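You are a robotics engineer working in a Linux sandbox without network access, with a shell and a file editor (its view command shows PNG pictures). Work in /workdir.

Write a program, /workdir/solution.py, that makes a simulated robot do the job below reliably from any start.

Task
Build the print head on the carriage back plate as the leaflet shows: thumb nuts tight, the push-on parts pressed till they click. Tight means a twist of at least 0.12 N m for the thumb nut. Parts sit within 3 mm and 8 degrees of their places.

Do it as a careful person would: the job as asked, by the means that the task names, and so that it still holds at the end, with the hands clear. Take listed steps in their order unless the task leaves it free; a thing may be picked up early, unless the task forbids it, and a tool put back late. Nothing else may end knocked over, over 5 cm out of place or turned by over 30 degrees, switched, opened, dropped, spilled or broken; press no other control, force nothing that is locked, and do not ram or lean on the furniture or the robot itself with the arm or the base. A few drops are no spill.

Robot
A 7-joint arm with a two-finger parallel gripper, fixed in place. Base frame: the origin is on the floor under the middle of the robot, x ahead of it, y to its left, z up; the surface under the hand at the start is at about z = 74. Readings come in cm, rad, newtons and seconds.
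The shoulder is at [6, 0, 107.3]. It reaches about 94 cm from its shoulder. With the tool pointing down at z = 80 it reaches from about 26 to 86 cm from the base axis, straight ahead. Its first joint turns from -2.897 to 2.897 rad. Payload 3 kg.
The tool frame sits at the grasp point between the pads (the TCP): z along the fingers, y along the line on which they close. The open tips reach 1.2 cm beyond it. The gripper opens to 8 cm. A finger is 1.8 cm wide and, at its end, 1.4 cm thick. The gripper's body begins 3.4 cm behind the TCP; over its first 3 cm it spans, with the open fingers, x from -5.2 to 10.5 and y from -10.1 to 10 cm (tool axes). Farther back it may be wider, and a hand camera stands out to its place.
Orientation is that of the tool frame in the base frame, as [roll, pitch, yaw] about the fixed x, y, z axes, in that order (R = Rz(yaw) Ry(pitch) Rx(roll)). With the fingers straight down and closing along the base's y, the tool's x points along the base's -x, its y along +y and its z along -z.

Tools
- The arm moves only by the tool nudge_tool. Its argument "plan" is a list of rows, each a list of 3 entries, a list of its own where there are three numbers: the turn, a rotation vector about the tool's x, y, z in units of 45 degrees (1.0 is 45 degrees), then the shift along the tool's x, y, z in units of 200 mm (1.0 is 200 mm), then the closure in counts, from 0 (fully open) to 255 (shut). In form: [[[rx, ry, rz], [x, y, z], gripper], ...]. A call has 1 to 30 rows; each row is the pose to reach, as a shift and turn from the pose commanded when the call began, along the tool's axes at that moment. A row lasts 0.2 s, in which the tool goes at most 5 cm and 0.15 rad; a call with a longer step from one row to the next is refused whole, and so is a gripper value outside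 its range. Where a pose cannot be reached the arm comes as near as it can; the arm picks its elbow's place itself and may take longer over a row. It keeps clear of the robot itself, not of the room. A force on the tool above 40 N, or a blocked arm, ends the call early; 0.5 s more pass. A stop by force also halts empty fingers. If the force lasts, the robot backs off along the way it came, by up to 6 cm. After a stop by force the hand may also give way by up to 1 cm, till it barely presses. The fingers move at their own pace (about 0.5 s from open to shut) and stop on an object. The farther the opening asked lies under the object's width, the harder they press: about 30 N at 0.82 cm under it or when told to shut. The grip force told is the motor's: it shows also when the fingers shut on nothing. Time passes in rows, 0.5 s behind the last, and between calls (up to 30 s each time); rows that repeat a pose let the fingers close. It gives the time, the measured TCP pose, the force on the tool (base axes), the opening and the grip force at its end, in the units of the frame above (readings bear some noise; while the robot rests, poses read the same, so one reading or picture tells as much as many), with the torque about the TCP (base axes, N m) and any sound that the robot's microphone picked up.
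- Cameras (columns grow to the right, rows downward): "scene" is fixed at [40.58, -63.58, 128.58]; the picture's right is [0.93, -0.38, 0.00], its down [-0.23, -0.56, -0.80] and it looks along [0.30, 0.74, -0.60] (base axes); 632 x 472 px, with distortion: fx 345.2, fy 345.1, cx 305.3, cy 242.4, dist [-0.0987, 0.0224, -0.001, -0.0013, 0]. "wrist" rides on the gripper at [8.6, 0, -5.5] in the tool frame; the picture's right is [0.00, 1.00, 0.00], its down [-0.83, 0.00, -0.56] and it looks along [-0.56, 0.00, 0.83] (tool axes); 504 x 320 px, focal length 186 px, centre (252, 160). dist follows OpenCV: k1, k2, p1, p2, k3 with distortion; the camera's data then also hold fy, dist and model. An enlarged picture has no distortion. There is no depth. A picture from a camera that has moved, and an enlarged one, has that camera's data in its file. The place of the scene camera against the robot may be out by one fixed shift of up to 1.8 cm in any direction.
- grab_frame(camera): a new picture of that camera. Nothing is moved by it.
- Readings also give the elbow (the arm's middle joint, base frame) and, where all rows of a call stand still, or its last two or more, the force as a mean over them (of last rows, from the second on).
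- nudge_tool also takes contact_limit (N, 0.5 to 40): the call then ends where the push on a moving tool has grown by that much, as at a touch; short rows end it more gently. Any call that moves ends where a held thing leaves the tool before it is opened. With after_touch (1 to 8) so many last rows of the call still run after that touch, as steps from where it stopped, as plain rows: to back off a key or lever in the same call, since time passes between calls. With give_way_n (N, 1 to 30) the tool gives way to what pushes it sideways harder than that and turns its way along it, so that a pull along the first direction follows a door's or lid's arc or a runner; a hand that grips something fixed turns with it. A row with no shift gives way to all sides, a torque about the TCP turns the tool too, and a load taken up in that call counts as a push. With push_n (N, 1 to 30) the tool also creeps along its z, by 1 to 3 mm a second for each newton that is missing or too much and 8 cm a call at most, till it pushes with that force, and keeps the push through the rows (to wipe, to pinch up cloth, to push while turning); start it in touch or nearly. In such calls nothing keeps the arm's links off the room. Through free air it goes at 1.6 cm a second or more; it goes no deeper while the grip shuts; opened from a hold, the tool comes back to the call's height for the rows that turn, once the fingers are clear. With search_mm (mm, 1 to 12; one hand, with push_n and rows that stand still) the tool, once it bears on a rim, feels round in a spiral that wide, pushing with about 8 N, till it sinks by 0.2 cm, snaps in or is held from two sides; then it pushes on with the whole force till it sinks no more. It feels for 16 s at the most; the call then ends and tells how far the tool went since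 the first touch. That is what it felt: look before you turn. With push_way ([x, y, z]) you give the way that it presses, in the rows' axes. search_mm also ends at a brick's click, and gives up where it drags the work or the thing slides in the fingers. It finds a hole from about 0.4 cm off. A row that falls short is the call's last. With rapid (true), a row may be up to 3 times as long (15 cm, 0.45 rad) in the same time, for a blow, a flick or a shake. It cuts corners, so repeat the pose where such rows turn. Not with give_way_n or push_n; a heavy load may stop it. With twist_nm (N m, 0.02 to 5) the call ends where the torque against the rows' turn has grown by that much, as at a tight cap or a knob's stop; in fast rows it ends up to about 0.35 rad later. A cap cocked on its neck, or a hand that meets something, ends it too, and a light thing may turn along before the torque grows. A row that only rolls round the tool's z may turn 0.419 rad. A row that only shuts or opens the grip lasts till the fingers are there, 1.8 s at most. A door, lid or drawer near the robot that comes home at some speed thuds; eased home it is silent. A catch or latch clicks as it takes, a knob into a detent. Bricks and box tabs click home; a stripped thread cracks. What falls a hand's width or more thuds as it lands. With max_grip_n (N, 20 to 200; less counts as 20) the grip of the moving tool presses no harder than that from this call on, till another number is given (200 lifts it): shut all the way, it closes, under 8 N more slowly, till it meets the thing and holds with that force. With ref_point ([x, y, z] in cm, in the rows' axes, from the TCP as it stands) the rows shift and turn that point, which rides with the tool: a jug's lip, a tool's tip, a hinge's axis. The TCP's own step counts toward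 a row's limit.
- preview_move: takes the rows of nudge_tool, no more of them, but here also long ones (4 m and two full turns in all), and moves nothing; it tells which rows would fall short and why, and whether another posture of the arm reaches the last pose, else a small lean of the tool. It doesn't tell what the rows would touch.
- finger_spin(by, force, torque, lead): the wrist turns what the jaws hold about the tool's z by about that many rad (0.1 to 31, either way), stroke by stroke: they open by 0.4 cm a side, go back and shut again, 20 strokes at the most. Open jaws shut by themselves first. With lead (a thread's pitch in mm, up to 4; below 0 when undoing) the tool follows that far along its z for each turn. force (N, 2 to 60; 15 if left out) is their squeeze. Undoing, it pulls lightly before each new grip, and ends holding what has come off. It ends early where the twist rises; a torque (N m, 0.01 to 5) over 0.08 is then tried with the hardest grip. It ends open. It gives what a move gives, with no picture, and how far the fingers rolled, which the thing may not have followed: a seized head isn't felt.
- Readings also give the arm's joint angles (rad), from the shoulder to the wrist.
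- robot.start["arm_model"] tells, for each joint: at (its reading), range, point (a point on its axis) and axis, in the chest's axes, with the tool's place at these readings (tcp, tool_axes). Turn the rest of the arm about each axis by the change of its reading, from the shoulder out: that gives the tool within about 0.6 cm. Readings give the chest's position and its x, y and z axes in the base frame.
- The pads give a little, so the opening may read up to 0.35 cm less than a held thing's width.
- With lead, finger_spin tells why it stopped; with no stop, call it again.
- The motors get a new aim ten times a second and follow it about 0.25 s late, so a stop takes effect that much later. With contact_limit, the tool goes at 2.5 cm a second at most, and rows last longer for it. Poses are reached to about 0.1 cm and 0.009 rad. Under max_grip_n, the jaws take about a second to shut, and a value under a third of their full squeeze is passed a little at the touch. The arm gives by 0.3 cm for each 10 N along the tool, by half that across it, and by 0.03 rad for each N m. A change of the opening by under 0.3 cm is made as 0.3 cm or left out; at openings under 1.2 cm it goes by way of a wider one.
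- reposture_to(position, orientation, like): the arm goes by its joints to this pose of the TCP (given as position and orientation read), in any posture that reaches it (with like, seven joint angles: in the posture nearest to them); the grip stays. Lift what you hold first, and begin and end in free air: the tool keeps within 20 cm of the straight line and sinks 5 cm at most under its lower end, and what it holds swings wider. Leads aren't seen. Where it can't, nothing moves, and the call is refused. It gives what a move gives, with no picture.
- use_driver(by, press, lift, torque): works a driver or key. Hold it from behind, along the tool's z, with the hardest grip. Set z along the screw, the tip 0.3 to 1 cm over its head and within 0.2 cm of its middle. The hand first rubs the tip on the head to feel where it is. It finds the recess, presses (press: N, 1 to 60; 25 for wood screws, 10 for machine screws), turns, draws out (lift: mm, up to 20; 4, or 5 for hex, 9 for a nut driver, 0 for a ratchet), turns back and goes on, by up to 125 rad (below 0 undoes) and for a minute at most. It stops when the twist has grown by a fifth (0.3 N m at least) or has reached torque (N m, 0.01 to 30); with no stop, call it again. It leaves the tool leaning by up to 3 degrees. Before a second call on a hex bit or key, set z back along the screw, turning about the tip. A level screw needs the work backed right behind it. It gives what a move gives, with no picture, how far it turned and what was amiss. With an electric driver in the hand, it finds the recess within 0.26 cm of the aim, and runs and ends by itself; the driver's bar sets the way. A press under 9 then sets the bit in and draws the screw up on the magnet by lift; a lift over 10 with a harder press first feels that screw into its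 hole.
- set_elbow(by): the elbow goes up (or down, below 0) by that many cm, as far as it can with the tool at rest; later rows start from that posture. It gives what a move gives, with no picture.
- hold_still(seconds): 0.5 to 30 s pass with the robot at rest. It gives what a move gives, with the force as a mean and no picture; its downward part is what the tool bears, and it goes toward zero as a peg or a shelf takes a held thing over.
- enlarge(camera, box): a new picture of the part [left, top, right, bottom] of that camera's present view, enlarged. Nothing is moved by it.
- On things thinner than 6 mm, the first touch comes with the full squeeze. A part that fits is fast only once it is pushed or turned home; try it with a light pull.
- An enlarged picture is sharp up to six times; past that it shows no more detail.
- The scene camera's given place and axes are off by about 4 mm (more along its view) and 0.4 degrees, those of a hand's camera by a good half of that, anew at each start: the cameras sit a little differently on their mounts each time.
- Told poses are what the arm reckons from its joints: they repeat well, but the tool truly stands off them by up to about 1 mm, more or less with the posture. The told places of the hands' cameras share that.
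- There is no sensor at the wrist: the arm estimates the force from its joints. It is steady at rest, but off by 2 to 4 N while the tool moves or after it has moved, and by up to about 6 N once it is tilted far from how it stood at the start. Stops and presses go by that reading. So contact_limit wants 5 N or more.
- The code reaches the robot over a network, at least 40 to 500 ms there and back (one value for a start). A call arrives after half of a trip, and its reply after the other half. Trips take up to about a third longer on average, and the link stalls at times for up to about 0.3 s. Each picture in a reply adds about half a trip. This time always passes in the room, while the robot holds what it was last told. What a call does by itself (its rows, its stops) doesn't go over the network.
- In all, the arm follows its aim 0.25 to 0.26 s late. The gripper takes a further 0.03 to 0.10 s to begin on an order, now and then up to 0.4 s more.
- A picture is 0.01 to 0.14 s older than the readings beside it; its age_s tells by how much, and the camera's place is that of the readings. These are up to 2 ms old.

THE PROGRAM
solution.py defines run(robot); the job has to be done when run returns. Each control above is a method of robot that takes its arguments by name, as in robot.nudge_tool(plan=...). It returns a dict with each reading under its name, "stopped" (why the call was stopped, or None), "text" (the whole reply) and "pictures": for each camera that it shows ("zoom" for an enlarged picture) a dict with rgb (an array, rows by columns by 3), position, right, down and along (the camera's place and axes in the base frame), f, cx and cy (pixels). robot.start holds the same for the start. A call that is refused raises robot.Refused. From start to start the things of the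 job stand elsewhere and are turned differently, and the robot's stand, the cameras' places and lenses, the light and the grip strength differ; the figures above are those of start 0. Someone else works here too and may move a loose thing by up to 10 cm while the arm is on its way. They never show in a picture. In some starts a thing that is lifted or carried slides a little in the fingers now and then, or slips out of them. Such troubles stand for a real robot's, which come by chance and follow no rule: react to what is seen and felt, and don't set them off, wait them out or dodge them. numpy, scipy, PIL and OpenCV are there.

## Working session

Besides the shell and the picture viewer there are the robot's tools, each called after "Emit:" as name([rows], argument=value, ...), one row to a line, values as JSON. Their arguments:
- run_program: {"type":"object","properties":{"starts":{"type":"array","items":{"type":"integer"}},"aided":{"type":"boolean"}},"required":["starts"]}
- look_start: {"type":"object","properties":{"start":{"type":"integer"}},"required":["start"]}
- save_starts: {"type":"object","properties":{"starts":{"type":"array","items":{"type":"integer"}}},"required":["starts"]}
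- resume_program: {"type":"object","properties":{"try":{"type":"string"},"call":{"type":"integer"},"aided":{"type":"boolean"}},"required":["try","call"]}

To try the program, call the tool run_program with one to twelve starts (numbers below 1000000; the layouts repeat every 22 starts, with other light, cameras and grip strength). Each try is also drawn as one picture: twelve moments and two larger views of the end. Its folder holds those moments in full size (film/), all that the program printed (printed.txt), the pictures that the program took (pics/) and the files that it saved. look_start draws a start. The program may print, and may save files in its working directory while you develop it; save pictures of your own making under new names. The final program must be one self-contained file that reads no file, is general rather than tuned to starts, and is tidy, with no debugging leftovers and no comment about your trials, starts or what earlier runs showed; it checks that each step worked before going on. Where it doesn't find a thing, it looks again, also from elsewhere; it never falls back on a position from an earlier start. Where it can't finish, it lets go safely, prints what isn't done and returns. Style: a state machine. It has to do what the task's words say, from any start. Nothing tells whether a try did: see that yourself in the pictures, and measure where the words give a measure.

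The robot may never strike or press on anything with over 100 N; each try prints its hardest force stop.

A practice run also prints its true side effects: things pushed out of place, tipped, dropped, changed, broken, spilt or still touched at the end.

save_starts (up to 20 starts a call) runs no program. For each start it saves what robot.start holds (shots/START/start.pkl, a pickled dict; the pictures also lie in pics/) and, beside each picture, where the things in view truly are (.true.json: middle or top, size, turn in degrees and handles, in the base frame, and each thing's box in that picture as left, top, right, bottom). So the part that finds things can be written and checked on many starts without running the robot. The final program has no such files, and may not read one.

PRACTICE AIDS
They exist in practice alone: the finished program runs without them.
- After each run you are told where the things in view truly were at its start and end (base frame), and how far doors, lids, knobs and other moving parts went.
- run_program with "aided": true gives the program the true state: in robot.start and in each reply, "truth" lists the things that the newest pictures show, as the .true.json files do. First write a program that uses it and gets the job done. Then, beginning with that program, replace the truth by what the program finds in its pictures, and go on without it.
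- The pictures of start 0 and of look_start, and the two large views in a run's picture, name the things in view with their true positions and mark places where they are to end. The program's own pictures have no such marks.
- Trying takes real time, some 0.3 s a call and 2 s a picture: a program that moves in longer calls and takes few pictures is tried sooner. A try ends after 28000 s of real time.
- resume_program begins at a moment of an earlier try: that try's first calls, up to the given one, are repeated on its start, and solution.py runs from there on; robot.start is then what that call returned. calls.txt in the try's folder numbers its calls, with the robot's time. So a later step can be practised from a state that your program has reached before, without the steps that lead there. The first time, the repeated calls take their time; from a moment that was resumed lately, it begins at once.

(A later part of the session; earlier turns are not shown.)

```bash
cd /workdir; cat src/a_geom.py src/b_shape.py src/c_parts.py; cat dev/m_note.py dev/build.py
```

```text
import math
from dataclasses import dataclass
from functools import cache, cached_property
from itertools import combinations

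import cv2
import numpy as np
from scipy import ndimage
from scipy.spatial import ConvexHull
from scipy.spatial.transform import Rotation

# ----------------------------------------------------------------------------------------------
# Rigid poses as 4 x 4 matrices; lengths in cm, angles in rad
# ----------------------------------------------------------------------------------------------

X, Y, Z = np.eye(3)
FULL_TURN = 2 * math.pi


def pose(position=(0, 0, 0), rotvec=(0, 0, 0)):
    result = np.eye(4)
    result[:3, :3] = cv2.Rodrigues(np.array(rotvec, float))[0]
    result[:3, 3] = position
    return result


def shift(x=0.0, y=0.0, z=0.0):
    return pose((x, y, z))


def turn(axis, angle):
    return pose(rotvec=axis * angle)


def inverse(frame):
    result = np.eye(4)
    result[:3, :3] = frame[:3, :3].T
    result[:3, 3] = -frame[:3, :3].T @ frame[:3, 3]
    return result


def apply(frame, points):
    return np.asarray(points, float) @ frame[:3, :3].T + frame[:3, 3]


def rotvec_of(frame):
    return Rotation.from_matrix(frame[:3, :3]).as_rotvec()


def yaw_of(frame):
    return math.atan2(frame[1, 0], frame[0, 0])


def wrap(angle, period=FULL_TURN):
    return (angle + period / 2) % period - period / 2


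def unit(vectors):
    vectors = np.asarray(vectors, float)
    return vectors / np.maximum(np.linalg.norm(vectors, axis=-1, keepdims=True), 1e-12)


def norm(vector):
    return float(np.linalg.norm(vector))


def nudged(frame, twist):
    """The frame shifted by twist[:3] and turned about its own origin by twist[3:], both in the parent's axes."""
    result = pose(rotvec=twist[3:]) @ frame
    result[:3, 3] = frame[:3, 3] + twist[:3]
    return result


def twist_between(start, end):
    return np.concatenate([end[:3, 3] - start[:3, 3], rotvec_of(end @ inverse(start))])


# ----------------------------------------------------------------------------------------------
# Shapes: convex solids that hide things, and the edges by which a part is found in a picture
# ----------------------------------------------------------------------------------------------


class Shape:
    def __init__(self, spacing=0.12, margin=0.03):
        self.spacing = spacing
        self.margin = margin
        self.solids = []
        self.barrels = []
        self.points = np.zeros((0, 3))
        self.tangents = np.zeros((0, 3))

    def _add_edge(self, points, tangents):
        self.points = np.vstack([self.points, points])
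        self.tangents = np.vstack([self.tangents, np.broadcast_to(tangents, points.shape)])

    def _along(self, start, end):
        count = max(2, round(norm(np.subtract(end, start)) / self.spacing))
        return np.linspace(start, end, count + 2)[1:-1]

    def line(self, start, end):
        self._add_edge(self._along(start, end), unit(np.subtract(end, start)))

    def outline(self, corners):
        for start, end in zip(corners, np.roll(corners, -1, axis=0)):
            self.line(start, end)

    @staticmethod
    def spokes(axis, count):
        first = unit(np.cross(axis, X if abs(axis[0]) < 0.9 else Y))
        angles = np.linspace(0, FULL_TURN, count, endpoint=False)[:, None]
        return np.cos(angles) * first + np.sin(angles) * np.cross(axis, first)

    def circle(self, centre, radius, axis=Z):
        spokes = self.spokes(axis, max(20, round(FULL_TURN * radius / self.spacing)))
        self._add_edge(centre + radius * spokes, np.cross(axis, spokes))

    def solid(self, corners, paint=None):
        corners = np.array(corners, float)
        planes = np.unique(ConvexHull(corners).equations.round(6), axis=0)
        self.solids.append((corners, planes, paint))

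    def prism(self, lower, upper, paint=None, edges=True):
        self.solid(np.vstack([lower, upper]), paint)
        if edges:
            self.outline(np.array(lower, float))
            self.outline(np.array(upper, float))
            for start, end in zip(lower, upper):
                self.line(start, end)

    def box(self, xs, ys, zs, paint=None, edges=True):
        self.prism(rectangle(xs, ys, zs[0]), rectangle(xs, ys, zs[1]), paint, edges)

    def barrel(self, start, end, radius, paint=None, end_radius=None, rims=(True, True), sides=True):
        """A cylinder or a cone."""
        start, end = np.array(start, float), np.array(end, float)
        end_radius = radius if end_radius is None else end_radius
        axis = unit(end - start)
        spokes = self.spokes(axis, 16)
        self.solid(np.vstack([start + radius * spokes, end + end_radius * spokes]), paint)
        for wanted, centre, size in zip(rims, (start, end), (radius, end_radius)):
            if wanted:
                self.circle(centre, size, axis)
        if sides:
            self.barrels.append((start, end, radius, end_radius))

    def pin(self, foot, height, radius, tip_radius, taper):
        shoulder, tip = np.add(foot, Z * (height - taper)), np.add(foot, Z * height)
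        self.barrel(foot, shoulder, radius, rims=(True, False))
        self.barrel(shoulder, tip, radius, end_radius=tip_radius, rims=(False, True), sides=False)

    def arch(self, outer, inner, depth, underside, top):
        """The edges of two legs under a bridge; the widths and the depth are taken from the middle."""
        half = [(inner, underside), (inner, 0), (outer, 0), (outer, top)]
        section = half + [(-x, z) for x, z in reversed(half)]
        for y in span(depth):
            self.outline(np.array([(x, y, z) for x, z in section]))
        for x, z in section:
            self.line((x, -depth, z), (x, depth, z))

    def edges_from(self, eye):
        """Points and tangents of the fixed edges and of the barrels' outlines, seen from a point."""
        points, tangents = [self.points], [self.tangents]
        for start, end, radius, end_radius in self.barrels:
            axis, length = unit(end - start), norm(end - start)
            height = (eye - start) @ axis
            outward = eye - start - height * axis
            cosine = (radius + (end_radius - radius) * height / length) / max(norm(outward), 1e-9)
            if abs(cosine) < 0.9:
                for side in (-1, 1):
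                    spoke = cosine * unit(outward) + side * math.sqrt(1 - cosine**2) * np.cross(axis, unit(outward))
                    foot, head = start + radius * spoke, end + end_radius * spoke
                    points.append(self._along(foot, head))
                    tangents.append(np.broadcast_to(unit(head - foot), points[-1].shape))
        return np.vstack(points), np.vstack(tangents)

    def hides(self, points, eye, margin=-0.015):
        """Which of the points are out of sight from the eye."""
        hidden = np.zeros(len(points), bool)
        for _, planes, _ in self.solids:
            at_point = points @ planes[:, :3].T + planes[:, 3] - margin
            rate = (planes[:, :3] @ eye + planes[:, 3] - margin) - at_point
            crossing = -at_point / np.where(np.abs(rate) < 1e-9, 1e-9, rate)
            enters = np.where(rate <= -1e-9, crossing, 0).max(axis=1).clip(min=0)
            leaves = np.where(rate > -1e-9, crossing, 1).min(axis=1).clip(max=1)
            hidden |= enters < leaves
        return hidden

    @property
    def corners(self):
        return np.vstack([corners for corners, _, _ in self.solids])


def rectangle(xs, ys, z):
    return np.array([(xs[0], ys[0], z), (xs[1], ys[0], z), (xs[1], ys[1], z), (xs[0], ys[1], z)], float)


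def span(half, middle=0.0):
    return middle - half, middle + half



# ----------------------------------------------------------------------------------------------
# The parts. Each has its origin in the middle of its underside; all axes agree in the built head.
# ----------------------------------------------------------------------------------------------

SIDES = (-1, 1)
STUDS = [(-4.6, 3.5), (4.6, 3.5), (-5.6, -2.5), (5.6, -2.5)]
STUD_TOP = 5.02
CLAMP_PINS = [(1.7 * side, 3.3) for side in SIDES]
SHROUD_PINS = [(1.75 * side, 0.5) for side in SIDES]
DUCT_PINS = [(2.7 * side, -3.3) for side in SIDES]
FAN_PINS = [(1.6 * right, 1.6 * ahead) for right in SIDES for ahead in SIDES]


def add_holder(shape):
    shape.spacing = 0.25
    shape.box(span(8.8), span(5.2, 0.5), (0, 0.3), "grey")
    shape.box(span(7.37), span(4.78, 0.5), (0.3, 0.95), "grey", edges=False)
    shape.outline(rectangle(span(7.37), span(4.78, 0.5), 1.0))
    shape.outline(rectangle(span(6.94), span(4.33, 0.5), 1.0))
    shape.spacing = 0.1
    for x, y in STUDS:
        shape.circle(np.array([math.copysign(8.12, x), 0.5 + math.copysign(4, y), 0.44]), 0.34)
    return shape


def add_studs(shape):
    """The studs of the back plate, which has some play in its holder."""
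    for x, y in STUDS:
        shape.spacing = 0.14
        shape.barrel((x, y, 0.95), (x, y, 4.82), 0.245, rims=(True, False))
        shape.spacing = 0.04
        shape.barrel((x, y, 4.82), (x, y, STUD_TOP), 0.245, end_radius=0.155, rims=(False, True), sides=False)
    shape.spacing = 0.14
    return shape


def spacer_shape():
    shape = Shape(0.08)
    shape.barrel(Z * 0.04, Z * 0.96, 0.6, "steel", rims=(False, False))
    for shoulder, face in ((0.04, 0), (0.96, 1)):
        shape.barrel(Z * shoulder, Z * face, 0.6, "steel", end_radius=0.561, rims=(False, False), sides=False)
        shape.circle(Z * face, 0.263)
    shape.circle(Z * 1.0, 0.561)
    shape.circle(Z * 0.03, 0.595)
    return shape


def wheel_shape():
    shape = Shape(0.11)
    shape.barrel(Z * 0.215, Z * 0.775, 1.195, "black")
    for shoulder, face in ((0.215, 0), (0.775, 1)):
        shape.barrel(Z * shoulder, Z * face, 1.195, end_radius=0.968, rims=(False, True), sides=False)
        for radius in (0.264, 0.408, 0.664, 0.794):
            shape.circle(Z * face, radius)
    return shape


def nut_shape():
    shape = Shape(0.09)
    shape.barrel(Z * 0, Z * 0.31, 0.55, rims=(False, False), sides=False)
    shape.barrel(Z * 0.33, Z * 1.25, 1.0, "brass", rims=(False, False))
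    shape.barrel(Z * 1.25, Z * 1.3, 1.0, "brass", end_radius=0.955, rims=(False, True), sides=False)
    shape.circle(Z * 0.31, 0.98)
    for z in (0, 1.3):
        shape.circle(Z * z, 0.275)
    return shape


def plate_shape():
    top = 1.03
    shape = Shape(0.3)
    shape.box(span(6.8), span(4.9), (0.6, top), "orange")
    shape.spacing = 0.11
    for x, y in STUDS:
        shape.circle(np.array([x, y, top]), 0.29)
        shape.barrel((x, y, 0), (x, y, 0.6), 0.5, rims=(False, False), sides=False)
    for x, y in CLAMP_PINS + SHROUD_PINS:
        shape.pin((x, y, top), 1.2, 0.235, 0.1, 0.25)
    for side in SIDES:
        for foot, tip, taper, height in (
            ((span(0.265, 2.7 * side), span(0.265, -3.3)), (span(0.125, 2.7 * side), span(0.125, -3.3)), 0.3, 0.97),
            (((0.64 * side, 1.06 * side), span(0.25, 3.3)), ((0.78 * side, 1.06 * side), span(0.114, 3.3)), 0.2, 1.72),
        ):
            shape.box(*foot, (top, top + height - taper))
            shape.prism(rectangle(*foot, top + height - taper), rectangle(*tip, top + height))
    return shape


def hot_end_shape():
    def on_axis(y):
        return np.array([0, y, 1.1])

    shape = Shape(0.14)
    shape.box(span(1.08), (-3.5, -2.27), (0.02, 2.18), "red")
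    shape.barrel(on_axis(-4.1), on_axis(-3.5), 0.3, rims=(False, False), sides=False)
    shape.barrel(on_axis(-1.67), on_axis(1.78), 1.07, rims=(False, False), sides=False)
    for fin in range(11):
        for y in span(0.07, -1.6 + 0.331 * fin):
            shape.circle(on_axis(y), 1.1, Y)
    shape.barrel(on_axis(2.05), on_axis(2.45), 0.8)
    shape.barrel(on_axis(2.45), on_axis(3.05), 0.6, rims=(False, False))
    shape.barrel(on_axis(3.05), on_axis(3.46), 0.8)
    shape.barrel(on_axis(4.15), on_axis(4.26), 0.49, sides=False)
    return shape


def clamp_shape():
    shape = Shape(0.11)
    for side in SIDES:
        shape.box((1.155 * side, 2.24 * side), span(0.47), (0, 2.03), "teal", edges=False)
        shape.circle(X * 1.7 * side, 0.275)
    shape.box(span(2.24), span(0.47), (2.03, 2.58), "teal", edges=False)
    shape.box(span(1.155), span(0.22), (1.75, 2.03), "teal")
    shape.arch(2.24, 1.155, 0.47, 2.03, 2.58)
    return shape


def duct_shape(side, paint):
    """side tells toward which end of x the spout points."""
    shape = Shape(0.1)
    shape.box(span(0.75), span(1.1), (0, 2.2), paint)
    root = [(0.75 * side, y, z) for y, z, _ in rectangle((-1.1, 0.1), (0.4, 1.8), 0)]
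    mouth = [(1.8 * side, y, z) for y, z, _ in rectangle((-0.95, -0.35), (0.8, 1.4), 0)]
    shape.prism(root, mouth, paint)
    return shape


def shroud_shape():
    shape = Shape(0.14)
    for side in SIDES:
        shape.box((1.25 * side, 2.25 * side), span(2), (0, 2.6), "blue", edges=False)
    shape.box(span(2.25), span(2), (2.6, 2.9), "blue", edges=False)
    shape.arch(2.25, 1.25, 2, 2.6, 2.9)
    shape.circle(Z * 2.9, 1.2)
    for x, y in FAN_PINS:
        shape.pin((x, y, 2.9), 1.66, 0.16, 0.07, 0.2)
    return shape


def frame_shape(height, rings, paint):
    """The square frame of the fan or of its guard."""
    shape = Shape(0.14)
    shape.box(span(2), span(2), (0, height), paint)
    for radius in rings:
        shape.circle(Z * height, radius)
    shape.circle(Z * 0, rings[-1])
    for x, y in FAN_PINS:
        for z in (0, height):
            shape.circle(np.array([x, y, z]), 0.217)
    return shape


@dataclass
class Grip:
    axis: np.ndarray  # the fingers close along it
    width: float
    point: tuple  # where the fingertips are on the upright part
    mounts: bool = True  # whether the fingers have room on the print head with it


@dataclass(eq=False)
class Kind:
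    name: str
    shape: Shape
    paint: str
    period: float  # the turn about z after which it is the same; 0 if it is round
    grips: tuple = ()
    lies: tuple = ()  # the turns about x and y, in quarters, by which it may lie other than upright

    @cached_property
    def middle(self):
        corners = self.shape.corners
        return (corners.min(axis=0) + corners.max(axis=0)) / 2

    @cached_property
    def radius(self):
        return float(np.linalg.norm(self.shape.corners - self.middle, axis=1).max())

    @cached_property
    def painted(self):
        return np.vstack([corners for corners, _, paint in self.shape.solids if paint == self.paint])

    @cached_property
    def rests(self):
        """The ways to lie on the level of the origin, upright first."""
        turns = [pose(rotvec=np.array([*quarters, 0]) * math.pi / 2) for quarters in ((0, 0), *self.lies)]
        return [shift(z=-apply(one, self.shape.corners)[:, 2].min()) @ one for one in turns]


@dataclass(eq=False)
class Thing:
    kind: Kind
    frame: np.ndarray
    share: float = 1.0

    @property
    def middle(self):
        return apply(self.frame, self.kind.middle)

    @property
    def corners(self):
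        return apply(self.frame, self.kind.shape.corners)

    @property
    def upright(self):
        return self.frame[2, 2] > 0.94


ON_RIM = ((1, 0),)
ON_SIDE = ((1, 0), (0, 1), (2, 0))
ON_ANY_SIDE = (*ON_SIDE, (-1, 0), (0, -1))
DUCT_GRIPS = (Grip(Y, 2.2, (0, 0, 0.8)), Grip(X, 1.5, (0, 1.15, 0.6), mounts=False))
SHROUD_GRIPS = (Grip(X, 4.5, (0, 0, 1.4)), Grip(Y, 4.0, (0, 0, 1.8), mounts=False))
FRAME_GRIPS = (Grip(X, 4.0, (0, 0, 0.15)), Grip(Y, 4.0, (0, 0, 0.15)))
GUARD_RINGS = (0.754, 0.94, 1.255, 1.437, 1.806)

JIG_SHAPE = add_studs(add_holder(Shape()))
HOLDER = Kind("holder", add_holder(Shape()), "grey", FULL_TURN)
BACK = Kind("back plate", add_studs(Shape()), "grey", FULL_TURN)
SPACER = Kind("spacer", spacer_shape(), "steel", 0, (Grip(X, 1.2, (0, 0, 0.22)),), ON_RIM)
WHEEL = Kind("wheel", wheel_shape(), "black", 0, (Grip(X, 2.4, (0, 0, 0.15)),), ON_RIM)
PLATE = Kind("front plate", plate_shape(), "orange", FULL_TURN, (Grip(X, 3.97, (0, 0.5, 1.18)),))
NUT = Kind("thumb nut", nut_shape(), "brass", 0, (Grip(X, 2.0, (0, 0, 0.55)),), ((1, 0), (2, 0)))
HOT_END = Kind("hot end", hot_end_shape(), "red", FULL_TURN, (Grip(X, 2.2, (0, 1.3, 0.4)),))
CLAMP = Kind("clamp", clamp_shape(), "teal", math.pi, (Grip(X, 4.48, (0, 0, 1.6)), Grip(Y, 0.94, (0, 0, 1.5), False)), ON_SIDE)
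YELLOW_DUCT = Kind("yellow duct", duct_shape(1, "yellow"), "yellow", FULL_TURN, DUCT_GRIPS, ON_ANY_SIDE)
GREEN_DUCT = Kind("green duct", duct_shape(-1, "green"), "green", FULL_TURN, DUCT_GRIPS, ON_ANY_SIDE)
SHROUD = Kind("shroud", shroud_shape(), "blue", math.pi, SHROUD_GRIPS, ON_SIDE)
FAN = Kind("fan", frame_shape(1.0, (0.81, 1.85), "black"), "black", math.pi / 2, FRAME_GRIPS, ON_SIDE[::2])
GUARD = Kind("guard", frame_shape(0.8, GUARD_RINGS, "steel"), "steel", math.pi / 2, FRAME_GRIPS, ON_SIDE[::2])
KINDS = (PLATE, HOT_END, SHROUD, GUARD, FAN, CLAMP, GREEN_DUCT, WHEEL, NUT, YELLOW_DUCT, SPACER)


@dataclass(eq=False)
class Step:
    """One part of the leaflet, which is lowered onto pins of its base; places are in the frame of the back plate."""

    kind: Kind
    base: Kind
    seat: tuple
    pins: list
    entry: float  # how far above its seat it meets the pins
    push_opening: float = None  # for a part that clicks: the opening at which the fingertips fit on its top
    thing: Thing = None  # the part, once it is there
    tries: int = 0


def leaflet():
    deck = 4.03
    fan_pins = [(x, y + 0.5) for x, y in FAN_PINS]
    return [
        *(Step(SPACER, BACK, (*stud, 0.95), [stud], STUD_TOP - 0.95) for stud in STUDS),
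        *(Step(WHEEL, BACK, (*stud, 1.95), [stud], STUD_TOP - 1.95) for stud in STUDS),
        Step(PLATE, BACK, (0, 0, 3.0), STUDS, STUD_TOP - 3.0),
        *(Step(NUT, BACK, (*stud, 4.1), [stud], STUD_TOP - 4.1) for stud in STUDS),
        Step(HOT_END, PLATE, (0, 0.55, deck), CLAMP_PINS, 1.3),
        Step(CLAMP, PLATE, (0, 3.3, deck), CLAMP_PINS, 1.2, push_opening=1.3),
        Step(YELLOW_DUCT, PLATE, (*DUCT_PINS[0], deck), DUCT_PINS[:1], 0.97, push_opening=0.0),
        Step(GREEN_DUCT, PLATE, (*DUCT_PINS[1], deck), DUCT_PINS[1:], 0.97, push_opening=0.0),
        Step(SHROUD, PLATE, (0, 0.5, deck), SHROUD_PINS, 1.2, push_opening=2.5),
        Step(FAN, SHROUD, (0, 0.5, deck + 2.9), fan_pins, 1.66, push_opening=2.6),
        Step(GUARD, SHROUD, (0, 0.5, deck + 3.9), fan_pins, 0.66, push_opening=2.6),
    ]


# ----------------------------------------------------------------------------------------------
# The hand, in the tool's frame
# ----------------------------------------------------------------------------------------------


def finger_shape(opening):
    shape = Shape(0.06, margin=0.1)
    for side in SIDES:

        def out(*distances):
            return [side * (opening / 2 + distance) for distance in distances]

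        shape.box(span(0.88), out(-0.1, 1.43), (-0.54, 1.0), edges=False)
        shape.prism(rectangle(span(0.9), out(0.8, 1.6), -0.54), rectangle(span(1.1), out(1.8, 2.8), -2.3), edges=False)
        for x, z, reach in ((0.88, -0.543, (0.1, 0.75)), (0.88, 0.959, (0.25, 0.8)), (-0.88, -0.543, (0, 0.6))):
            shape.line(*[(x + 0.001 * x, y, z + 0.001 * z) for y in out(*reach)])
        for y in out(0.933, 1.426):
            shape.line((0.881, y, -0.5), (0.881, y, 0.85))
    return shape


def surface(lower, upper, step):
    """Points on the faces of a solid that lies between two rectangles."""
    counts = [max(2, math.ceil(norm(edge) / step) + 1) for edge in (lower[1] - lower[0], lower[3] - lower[0], upper[0] - lower[0])]
    weights = np.stack(np.meshgrid(*(np.linspace(0, 1, count) for count in counts)), axis=-1).reshape(-1, 3)
    first, second, up = weights[((weights == 0) | (weights == 1)).any(axis=1)].T[..., None]
    low, high = (end[0] + first * (end[1] - end[0]) + second * (end[3] - end[0]) for end in (lower, upper))
    return low + up * (high - low)


@cache
def hand_points(opening):
    """Points on the hand, and the room that each is to keep below it."""
    pieces = [
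        (rectangle(span(2.6), span(10.1), -3.4), rectangle(span(3.2), span(10.1), -6), 0.6, 0.4),
        (rectangle((-5.2, -3), span(3.5), -4.5), rectangle((-5.2, -3), span(3.5), -6), 0.8, 0.4),
        (rectangle((6.8, 9.6), span(1.6), -3.4), rectangle((6.8, 10.6), span(1.6), -5), 0.6, 0.3),
        (rectangle((3, 7), span(0.6), -5.5), rectangle((3, 7), span(0.6), -6), 0.8, 0.4),
        (rectangle(span(5.2), span(10.1), -10), rectangle(span(5.2), span(5.2), -25), 2.5, 1.0),
    ]
    for side in SIDES:
        tip, knee, root = (side * (opening / 2 + np.array(ends)) for ends in ((0, 1.43), (0.8, 1.6), (1.8, 2.8)))
        pieces.append((rectangle(span(0.9), tip, 1.2), rectangle(span(0.9), tip, -0.55), 0.35, 0))
        pieces.append((rectangle(span(0.9), knee, -0.55), rectangle(span(1.1), root, -2.3), 0.45, 0.2))
    clouds = [surface(lower, upper, step) for lower, upper, step, _ in pieces]
    return np.vstack(clouds), np.concatenate([np.full(len(cloud), piece[3]) for cloud, piece in zip(clouds, pieces)])
import pickle as _pk, time as _tm, traceback as _tb, os as _os
SKIP_NUTS=False
RESUME=None
_N=[0]; _T0=_tm.time(); _JOB=[None]; _CALLS=[0]
def _fmt(v):
    if isinstance(v,(float,np.floating)): return f'{v:.2f}'
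    if isinstance(v,(np.ndarray,list,tuple)):
        try: return '['+' '.join((f'{x:.3f}' if len(v)==6 and i>2 else f'{x:.2f}').replace('0.','.') if abs(x)<1 else f'{x:.2f}' for i,x in enumerate(np.ravel(v)))+']'
        except Exception: return str(v)
    return str(v)
def extra(r):
    std={'stopped','text','time_s','position','orientation','ft_force','wrist_torque','gripper_width','grasp_force','joint angles','elbow','chest position','chest axes','pictures','truth','joints allow a turn about the tool\'s z of','mean force'}
    d={k:v for k,v in r.items() if k not in std and not k.startswith('stopped')}
    return (str(d) if d else '')+' '+(str(r['stopped']).replace('stopped in ','').replace('the force on the tool changed by as much as was asked','touch').split('; the commanded')[0][:90] if r['stopped'] else '')
_LOG=open('log.txt','w')
def note(*a,pictures=()):
    tag=''
    for p,things in pictures:
        im=cv2.resize((255*(p.rgb[...,::-1]/255.)**0.8).astype('uint8'),None,fx=1,fy=1); keep=p.blockers
        for t in things:
            T=inverse(p.camera)@t.frame
            pts,px,n=p.visible_edges(t.kind.shape,T)
            if not len(pts): continue
            off,w=p.nearest_edges(px,n,2)
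            for q,o,ww in zip(px,off,w): cv2.circle(im,tuple(int(round(v*16)) for v in q),10,(0,255,0) if (ww>0 and abs(o)<1.2) else (255,0,255),-1,cv2.LINE_AA,4)
        im=np.ascontiguousarray(im[::-1,::-1]); cv2.putText(im,f'{_N[0]} {a[0]}',(4,16),0,.5,(255,255,255)); cv2.imwrite(f'n{_N[0]:03d}.jpg',im)
        _dump(dict(rgb=p.rgb,f=p.focal,cx=p.centre[0]+.5,cy=p.centre[1]+.5,tool=p.tool,camera=p.camera,things=[(t.kind.name,t.frame) for t in things],opening=_JOB[0].arm.opening,blockers=[(_names().get(id(s)),f) for s,f in keep]),f'n{_N[0]:03d}.pkl')
        tag+=f' #{_N[0]}'; _N[0]+=1
    _LOG.write(f"{_JOB[0].arm.reply['time_s']:.0f} "+' '.join(_fmt(v) for v in a)+tag+'\n'); _LOG.flush()
def _objects():
    o={}
    for k in (*KINDS,HOLDER,BACK):
        o['K'+k.name]=k; o['S'+k.name]=k.shape
        for i,g in enumerate(k.grips): o[f'G{i}{k.name}']=g
    return o
def _names(): return {id(v):k for k,v in _objects().items()}
def _dump(obj,path):
    names=_names()
    class P(_pk.Pickler):
        def persistent_id(s,o): return 'robot' if isinstance(o,_Spy) else names.get(id(o))
    with open(path,'wb') as f: P(f).dump(obj)
def _load(path,robot=None):
    objs={**_objects(),'robot':robot}
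    class U(_pk.Unpickler):
        def persistent_load(s,k): return objs[k]
        def find_class(s,m,n): return globals()[n] if n in('Job','Arm','Eye','Bench','Thing','Step','Plan','Grasp','Picture','Shape','Grip') else super().find_class(m,n)
    return U(open(path,'rb')).load()
def _plain(o):
    if isinstance(o,(Job,Arm,Eye,Bench,Thing,Step,Plan,Grasp)): return o
def checkpoint(job):
    import io,zlib,copyreg
    grid=job.bench.grid; job.bench.grid=None; names=_names()
    class P(_pk.Pickler):
        def persistent_id(s,o): return 'robot' if isinstance(o,_Spy) else ('C'+o.__name__ if o in _CLASSES else None) if isinstance(o,type) else names.get(id(o))
    b=io.BytesIO(); P(b).dump(job); job.bench.grid=grid
    open(f'state{_CALLS[0]}.z','wb').write(zlib.compress(b.getvalue(),1)); _LOG.write(f'-- call {_CALLS[0]} real {_tm.time()-_T0:.0f}\n')
_CLASSES=(Job,Arm,Eye,Bench,Thing,Step,Plan,Grasp)
def restore(path,robot=None):
    import io,zlib
    objs={**_objects(),'robot':robot,**{'C'+c.__name__:c for c in _CLASSES}}
    class U(_pk.Unpickler):
        def persistent_load(s,k): return objs[k]
    job=U(io.BytesIO(zlib.decompress(open(path,'rb').read()))).load()
    job.bench.grid=Bench(job.bench.holder.frame).grid
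    return job
class _Spy:
    def __init__(s,r): s._r=r; s.start=r.start; s.Refused=r.Refused; s.f=open('replies.txt','w')
    def __getattr__(s,name):
        def call(**k):
            _CALLS[0]+=1; r=getattr(s._r,name)(**k)
            if name not in('enlarge','grab_frame'): s.f.write(f"#{_CALLS[0]} {name} { {a:(b if a!='plan' else len(b)) for a,b in k.items()} }\n{r['text']}\n"); s.f.flush()
            for line in r['text'].split('\n'):
                if any(w in line for w in('sound','heard','thud','crack','left the')): _LOG.write(f"{r['time_s']:.0f} ! {line}\n")
            return r
        return call
def run(robot):
    spy=_Spy(robot)
    if RESUME:
        _CALLS[0]=RESUME[1]; j=restore(f'/workdir/runs/{RESUME[0]}/state{RESUME[1]}.z',spy)
        for k,v in vars(Job.__new__(Job)).items(): j.__dict__.setdefault(k,v)
        for s,n in zip(j.steps,leaflet()): s.seat,s.pins,s.entry,s.push_opening=n.seat,n.pins,n.entry,n.push_opening
    else: j=Job(spy)
    _JOB[0]=j
    try: j.run(j.choose) if RESUME else j.run()
    except Exception: print(_tb.format_exc()[-900:])
    finally:
        if j.bench: 
            cv2.imwrite('map.png',cv2.applyColorMap((np.sqrt(j.bench.heights()/30)*255).astype('u1'),cv2.COLORMAP_TURBO)[::-1])
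        print('done',sum(s.thing is not None for s in j.steps),'real',round(_tm.time()-_T0),'cpu',round(_tm.process_time()))
import sys,glob
# build.py [letters] [dev main files] [NAME=value ...]
letters=sys.argv[1] if len(sys.argv)>1 else 'abcdefghijklmnop'
s=''.join(open(f).read() for f in sorted(glob.glob('/workdir/src/*.py')) if f.split('/')[-1][0] in letters)
for m in sys.argv[2:]: s+='\n\n'+(m if '=' in m else open(m).read())
compile(s,'solution.py','exec')
open('/workdir/solution.py','w').write(s); print(len(s.splitlines()),'lines')
```

```bash
cd /workdir; cat src/d_fit.py src/e_find.py
```

```text
# ----------------------------------------------------------------------------------------------
# Pictures, and fitting shapes to the edges in them
# ----------------------------------------------------------------------------------------------

WEAKEST_EDGE = 2.5
PIXEL_SPREAD = 1.5
DIRECTIONS = 8


def disc(radius):
    size = 2 * round(radius) + 1
    return cv2.getStructuringElement(cv2.MORPH_ELLIPSE, (size, size))


def lattice(step, reaches):
    """Points at even steps that reach so far from zero along x, y and z."""
    axes = [step * np.arange(-round(reach / step), round(reach / step) + 1) for reach in reaches]
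    return np.stack(np.meshgrid(*axes), axis=-1).reshape(-1, 3)


def camera_pose(data):
    left, _, right = np.linalg.svd(np.array([data["right"], data["down"], data["along"]]).T)
    frame = pose(data["position"])
    frame[:3, :3] = left @ right
    return frame


def sample(image, pixels):
    pixels = np.asarray(pixels, np.float32)
    return cv2.remap(image, pixels[..., 0], pixels[..., 1], cv2.INTER_LINEAR, borderMode=cv2.BORDER_REPLICATE)


class Picture:
    """A picture of the hand camera; blockers are (shape, camera_from_shape) of things known to be in view."""

    def __init__(self, data, tool, mount, blockers=()):
        self.rgb = np.asarray(data["rgb"])
        self.focal = data["f"]
        self.centre = np.array([data["cx"], data["cy"]]) - 0.5
        self.size = np.array(self.rgb.shape[1::-1])
        self.tool = tool
        self.camera = tool @ mount
        self.blockers = list(blockers)
        self._spread_maps = {}

    @cached_property
    def gradients(self):
        tone = cv2.GaussianBlur(np.sqrt(self.rgb.astype(np.float32) + 8), (0, 0), 1.0)
        slopes = [cv2.Sobel(tone, cv2.CV_32F, dx, 1 - dx, scale=1 / 8) for dx in (1, 0)]
        grain = np.median(np.linalg.norm(slopes[0], axis=2)) + 0.004
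        return [slope / grain for slope in slopes]

    @cached_property
    def edge_maps(self):
        """For each of some directions, how sure it is that an edge runs across it: from 0 to 1 for each pixel."""
        right, down = self.gradients
        xx, xy, yy = ((first * second).sum(axis=2) for first, second in ((right, right), (right, down), (down, down)))
        maps = []
        for angle in np.arange(DIRECTIONS) * math.pi / DIRECTIONS:
            cos, sin = math.cos(angle), math.sin(angle)
            across = np.abs(cos * cos * xx + 2 * cos * sin * xy + sin * sin * yy)
            strength = np.maximum(np.sqrt(across) - 1.2 * np.sqrt(np.abs(xx + yy - across)) - 1.5, 0)
            maps.append(strength / (strength + 4))
        return maps

    def match(self, shape, frame, offsets, tolerance):
        """How well the shape's edges lie on the picture's within tolerance, if camera_from_shape is shifted by each offset."""
        points, _, normals = self.visible_edges(shape, frame, margin=-40)
        if len(points) < 10:
            return np.zeros(len(offsets))
        every = slice(None, None, math.ceil(len(points) / 160))
        radius = int(np.clip(round(tolerance * self.focal / frame[2, 3]), 1, 20))
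        if radius not in self._spread_maps:
            spread = [cv2.GaussianBlur(cv2.dilate(one, disc(radius)), (0, 0), radius / 2) for one in self.edge_maps]
            self._spread_maps[radius] = np.pad(spread, ((0, 0), (1, 1), (1, 1)), constant_values=0.2)
        directions = np.round(np.arctan2(normals[every, 1], normals[every, 0]) * DIRECTIONS / math.pi).astype(int) % DIRECTIONS
        moved = (apply(frame, points[every]) + offsets[:, None]).astype(np.float32)
        columns, rows = np.moveaxis(np.clip(self.pixels(moved) + 1.5, 0, self.size + 1).astype(int), 2, 0)
        return self._spread_maps[radius][directions, rows, columns].mean(axis=1)

    def pixels(self, points):
        """Pixels of points that are given in the camera's frame."""
        return self.centre + self.focal * points[..., :2] / np.maximum(points[..., 2:], 0.1)

    def project(self, points):
        return self.pixels(apply(inverse(self.camera), points))

    def inside(self, pixels, margin=0):
        return ((pixels >= margin) & (pixels <= self.size - 1 - margin)).all(axis=-1)

    def onto_level(self, pixels, height):
        """Where the rays through the pixels meet a level plane."""
        flat = (np.asarray(pixels, float) - self.centre) / self.focal
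        rays = np.concatenate([flat, np.ones_like(flat[..., :1])], axis=-1) @ self.camera[:3, :3].T
        return self.camera[:3, 3] + rays * (height - self.camera[2, 3]) / np.minimum(rays[..., 2:], -1e-3)

    def visible_edges(self, shape, frame, margin=3):
        """The shape's edge points in view, with their pixels and normals; frame is camera_from_shape."""
        eye = inverse(frame)[:3, 3]
        points, tangents = shape.edges_from(eye)
        pixels = self.pixels(apply(frame, points))
        along = self.pixels(apply(frame, points + 0.01 * tangents)) - pixels
        keep = self.inside(pixels, margin) & (np.linalg.norm(along, axis=1) > 0.002 * self.focal / norm(eye))
        keep[keep] = ~shape.hides(points[keep], eye)
        for blocker, place in self.blockers:
            back = inverse(place)
            keep[keep] = ~blocker.hides(apply(back @ frame, points[keep]), back[:3, 3], blocker.margin)
        return points[keep], pixels[keep], unit(along[keep])[:, ::-1] * (1, -1)

    def edge_strength(self, pixels, normals):
        """How much the picture changes across the given directions and not along them, in units of its grain."""
        right, down = (sample(slope, pixels) for slope in self.gradients)
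        nx, ny = normals[..., :1], normals[..., 1:]
        across = np.linalg.norm(right * nx + down * ny, axis=-1)
        return np.maximum(across - 0.6 * np.linalg.norm(down * nx - right * ny, axis=-1), 0)

    def nearest_edges(self, pixels, normals, reach):
        """Offset along each normal to the likeliest edge within reach, and the weight that it deserves."""
        steps = np.arange(-math.ceil(reach) - 1, math.ceil(reach) + 2, dtype=np.float32)
        strength = self.edge_strength(pixels[:, None] + steps[:, None] * normals[:, None], normals[:, None])
        before, middle, after = strength[:, :-2], strength[:, 1:-1], strength[:, 2:]
        peaks = (middle >= before) & (middle > after) & (middle > WEAKEST_EDGE)
        score = peaks * np.sqrt(np.minimum(middle, 40)) * np.exp(-((steps[1:-1] / reach) ** 2))
        rows, best = np.arange(len(pixels)), score.argmax(axis=1)
        before, middle, after = before[rows, best], middle[rows, best], after[rows, best]
        offsets = steps[1:-1][best] + 0.5 * (after - before) / np.maximum(2 * middle - before - after, 1e-6)
        found = peaks[rows, best]
        return np.where(found, offsets, 0), found * middle**2 / (middle**2 + (2 * WEAKEST_EDGE) ** 2)


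@dataclass
class Fit:
    state: np.ndarray
    spread: np.ndarray
    shares: list
    counts: list
    frame: np.ndarray = None

    @property
    def share(self):
        """The part of all edge points in view that lie on an edge of their picture."""
        return float(np.dot(self.shares, self.counts) / max(sum(self.counts), 1))


def fit_edges(sights, frames_of, spreads, start=None, reaches=(10, 7, 5, 3, 2, 2)):
    """Finds the state that lays each (picture, shape) of sights on its edges.

    frames_of(state) gives camera_from_shape for each sight; spreads tell how far from zero the state is expected.
    """
    spreads = np.asarray(spreads, float)
    state = np.zeros(len(spreads)) if start is None else np.array(start, float)
    for reach in reaches:
        matches = []
        for (picture, shape), frame in zip(sights, frames_of(state)):
            points, pixels, normals = picture.visible_edges(shape, frame)
            offsets, weights = picture.nearest_edges(pixels, normals, reach) if len(points) else (np.zeros(0),) * 2
            matches.append((points, normals, (pixels * normals).sum(axis=1) + offsets, weights))

        def misfits(trial):
            return [
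                (picture.pixels(apply(frame, points)) * normals).sum(axis=1) - goals
                for (picture, _), frame, (points, normals, goals, _) in zip(sights, frames_of(trial), matches)
            ]

        misfit = np.concatenate(misfits(state))
        trust = np.concatenate([match[3] for match in matches])
        slopes = np.stack([np.concatenate(misfits(state + step)) - misfit for step in np.eye(len(state)) * 1e-4], 1) / 1e-4
        step = np.zeros(len(state))
        for scale in (0.7, 0.5, 0.35, 0.3):
            weights = trust / (1 + ((misfit + slopes @ step) / (scale * reach)) ** 2) ** 2 / PIXEL_SPREAD**2
            normal = slopes.T @ (slopes * weights[:, None]) + np.diag(spreads**-2)
            step = -np.linalg.solve(normal, slopes.T @ (weights * misfit) + state / spreads**2)
        state = state + step
    hits = [(np.abs(misfit) < 1.2) & (match[3] > 0) for misfit, match in zip(misfits(state), matches)]
    shares = [float(hit.mean()) if len(hit) else 0.0 for hit in hits]
    return Fit(state, np.sqrt(np.diag(np.linalg.inv(normal))), shares, [len(hit) for hit in hits])


# ----------------------------------------------------------------------------------------------
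# Finding things on the bench
# ----------------------------------------------------------------------------------------------

TABLE = 74.0


def tints_of(picture):
    """Lightness, redness and blueness of each pixel, as logarithms, against those of the bench's wood."""
    red, green, blue = np.moveaxis(np.log(cv2.GaussianBlur(picture.rgb.astype(np.float32), (0, 0), 0.8) + 8), 2, 0)
    tints = np.dstack([green, red - green, blue - green])
    wood = np.array([np.median(green), 0.16, -0.3])
    for tolerance in (0.22, 0.12, 0.08):
        near = np.linalg.norm((tints - wood) * (0.15, 1, 1), axis=2) < tolerance
        if near.any():
            wood = np.median(tints[near], axis=0)
    return tints - wood.astype(np.float32)


def jig_guesses(picture):
    """Poses of grey rectangles of about the jig's size."""
    cell = 0.25
    corner = picture.camera[:2, 3] - 60
    grid = corner + cell * np.dstack(np.mgrid[:480, :480][::-1])
    pixels = picture.project(np.dstack([grid, np.full(grid.shape[:2], TABLE + 0.5)]))
    tints = sample(tints_of(picture), pixels)
    grey = picture.inside(pixels) & (tints[..., 2] > 0.17) & (np.abs(tints[..., 1] + 0.15) < 0.2)
    grey = cv2.morphologyEx(ndimage.binary_fill_holes(grey).astype(np.uint8), cv2.MORPH_OPEN, disc(3 / cell))
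    for contour in cv2.findContours(grey, cv2.RETR_EXTERNAL, cv2.CHAIN_APPROX_NONE)[0]:
        centre, (length, width), degrees = cv2.minAreaRect(contour)
        if length < width:
            length, width, degrees = width, length, degrees + 90
        if abs(length * cell - 17.6) < 3 and abs(width * cell - 10.4) < 2.5:
            yield pose((*(corner + cell * np.array(centre)), TABLE), Z * math.radians(degrees))


def fit_pose(pictures, shape, frame, spreads=(1, 1, 0.05, 0.002, 0.002, 0.3), reaches=(10, 7, 5, 3, 2, 2)):
    """Fits a thing that stands still; the spreads are those of its shift and turn in the base frame."""
    backs = [inverse(picture.camera) for picture in pictures]
    sights = [(picture, shape) for picture in pictures]
    fit = fit_edges(sights, lambda state: [back @ nudged(frame, state) for back in backs], spreads, reaches=reaches)
    fit.frame = nudged(frame, fit.state)
    return fit


# Least and most lightness, redness and blueness of each paint
PAINTS = {
    "orange": ((-1.4, 0.22, -1.3), (0.5, 0.8, -0.08)),
    "red": ((-2.2, 0.5, -0.08), (0.1, 2.0, 0.7)),
    "teal": ((-1.6, -2.0, 0.1), (0.6, -0.42, 0.56)),
    "green": ((-1.6, -2.0, -0.6), (0.6, -0.42, 0.14)),
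    "blue": ((-2.0, -2.0, 0.5), (0.4, -0.28, 2.0)),
    "yellow": ((-1.4, -0.2, -4.0), (0.9, 0.3, -0.4)),
    "brass": ((-1.4, -0.2, -1.3), (1.2, 0.25, -0.2)),
    "black": ((-4.0, -0.36, -0.05), (-0.65, 0.25, 0.7)),
    "steel": ((-0.7, -0.32, 0.09), (1.2, 0.04, 0.5)),
}


def grown(mask, radius):
    return cv2.dilate(mask.astype(np.uint8), disc(radius)) > 0


def silhouette(picture, thing, paint=None):
    mask = np.zeros(picture.size[::-1], np.uint8)
    for corners, _, own in thing.kind.shape.solids:
        if paint in (None, own):
            pixels = np.clip(picture.project(apply(thing.frame, corners)), -9999, 9999)
            cv2.fillConvexPoly(mask, cv2.convexHull(pixels.round().astype(np.int32)), 1)
    return mask > 0


def patches(picture, mask, kind, level):
    """Pixels at which the mask has a patch of about the size of the kind's painted body, the clearest first."""
    distance = norm(picture.onto_level(picture.size / 2, level) - picture.camera[:3, 3])
    radius = math.sqrt(np.ptp(kind.painted[:, :2], axis=0).prod() / math.pi) * picture.focal / distance
    shrink = min(1.0, 6 / radius)
    small = cv2.resize(mask.astype(np.float32), None, fx=shrink, fy=shrink, interpolation=cv2.INTER_AREA)
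    core, around = (cv2.GaussianBlur(small, (0, 0), width * radius * shrink, borderType=cv2.BORDER_CONSTANT) for width in (0.6, 1.5))
    response = core - around
    rows, columns = np.nonzero((response > 0.16) & (response == cv2.dilate(response, disc(radius * shrink))))
    order = np.argsort(-response[rows, columns])
    return np.minimum((np.column_stack([columns, rows])[order] + 0.5) / shrink - 0.5, picture.size - 1)


def search(picture, shape, frames, reach, step, spreads):
    """The best fit of the shape within reach, sideways, of any of the frames."""
    back = inverse(picture.camera)
    offsets = lattice(step, (reach, reach, 0))
    scores = np.array([picture.match(shape, back @ frame, offsets @ back[:3, :3].T, 0.7 * step) for frame in frames])
    best = np.argsort(-scores.max(axis=1))[:3]
    starts = [shift(*offsets[scores[index].argmax()]) @ frames[index] for index in best]
    pixels = max(3.0, 1.5 * step * picture.focal / norm((back @ frames[0])[:3, 3]))
    fits = [fit_pose([picture], shape, start, spreads, (*np.geomspace(pixels, 2, 4), 2)) for start in starts]
    return max(fits, key=lambda fit: fit.share)


LYING = (0.5, 0.5, 0.02, 0.002, 0.002, 0.2)


def identify(picture, kind, pixel, rests, level):
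    """The kind's best fit to the patch at the pixel."""
    reach = 0.3 * kind.radius + 0.3
    step = max(0.1, reach / 6)
    anchor = (kind.painted.min(axis=0) + kind.painted.max(axis=0)) / 2
    fits = []
    for rest in rests:
        period = kind.period if abs(rest[2, 2]) > 0.9 else FULL_TURN
        count = max(1, math.ceil(period * kind.radius / step / 2))
        spot = picture.onto_level(pixel, level + apply(rest, anchor)[2])
        turned = [turn(Z, period * index / count) @ rest for index in range(count)]
        frames = [shift(*(spot - apply(frame, anchor))) @ frame for frame in turned]
        fits.append(search(picture, kind.shape, frames, reach, step, LYING))
    best = max(fits, key=lambda fit: fit.share)
    return Thing(kind, best.frame, best.share)


def bare_wood(tints):
    return (np.hypot(tints[..., 1], tints[..., 2]) < 0.11 + 0.08 * np.abs(tints[..., 0])) & (tints[..., 0] > -1.2)


def detect(picture, known=(), kinds=KINDS, any_way=False, level=TABLE):
    """The parts in the picture besides the known ones, and the (kind, place) of patches that stay unexplained."""
    tints = tints_of(picture)
    wood = bare_wood(tints)
    taken = np.zeros(picture.size[::-1], bool)
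    for thing in known:
        taken |= grown(silhouette(picture, thing), 3)
    found, hints = [], []
    for kind in kinds:
        low, high = PAINTS[kind.paint]
        mask = ndimage.binary_fill_holes(((tints > low) & (tints < high)).all(axis=2) & ~taken) & ~taken
        for pixel in patches(picture, mask, kind, level):
            place = picture.onto_level(pixel, level + 1)
            around = picture.project(place + (kind.radius + 0.6) * Shape.spokes(Z, 24))
            if taken[round(pixel[1]), round(pixel[0])] or sample((wood | taken).astype(np.float32), around[None]).mean() < 0.4:
                continue
            thing = identify(picture, kind, pixel, kind.rests if any_way else kind.rests[: 1 + (kind is CLAMP)], level)
            body = silhouette(picture, thing, kind.paint)
            seen = picture.inside(picture.project(thing.corners), 2).mean()
            if thing.share > 0.56 and seen > 0.7 and mask[body].mean() > 0.25:
                found.append(thing)
                taken |= grown(silhouette(picture, thing), 3)
            else:
                hints.append((kind, place))
    return found, hints
```

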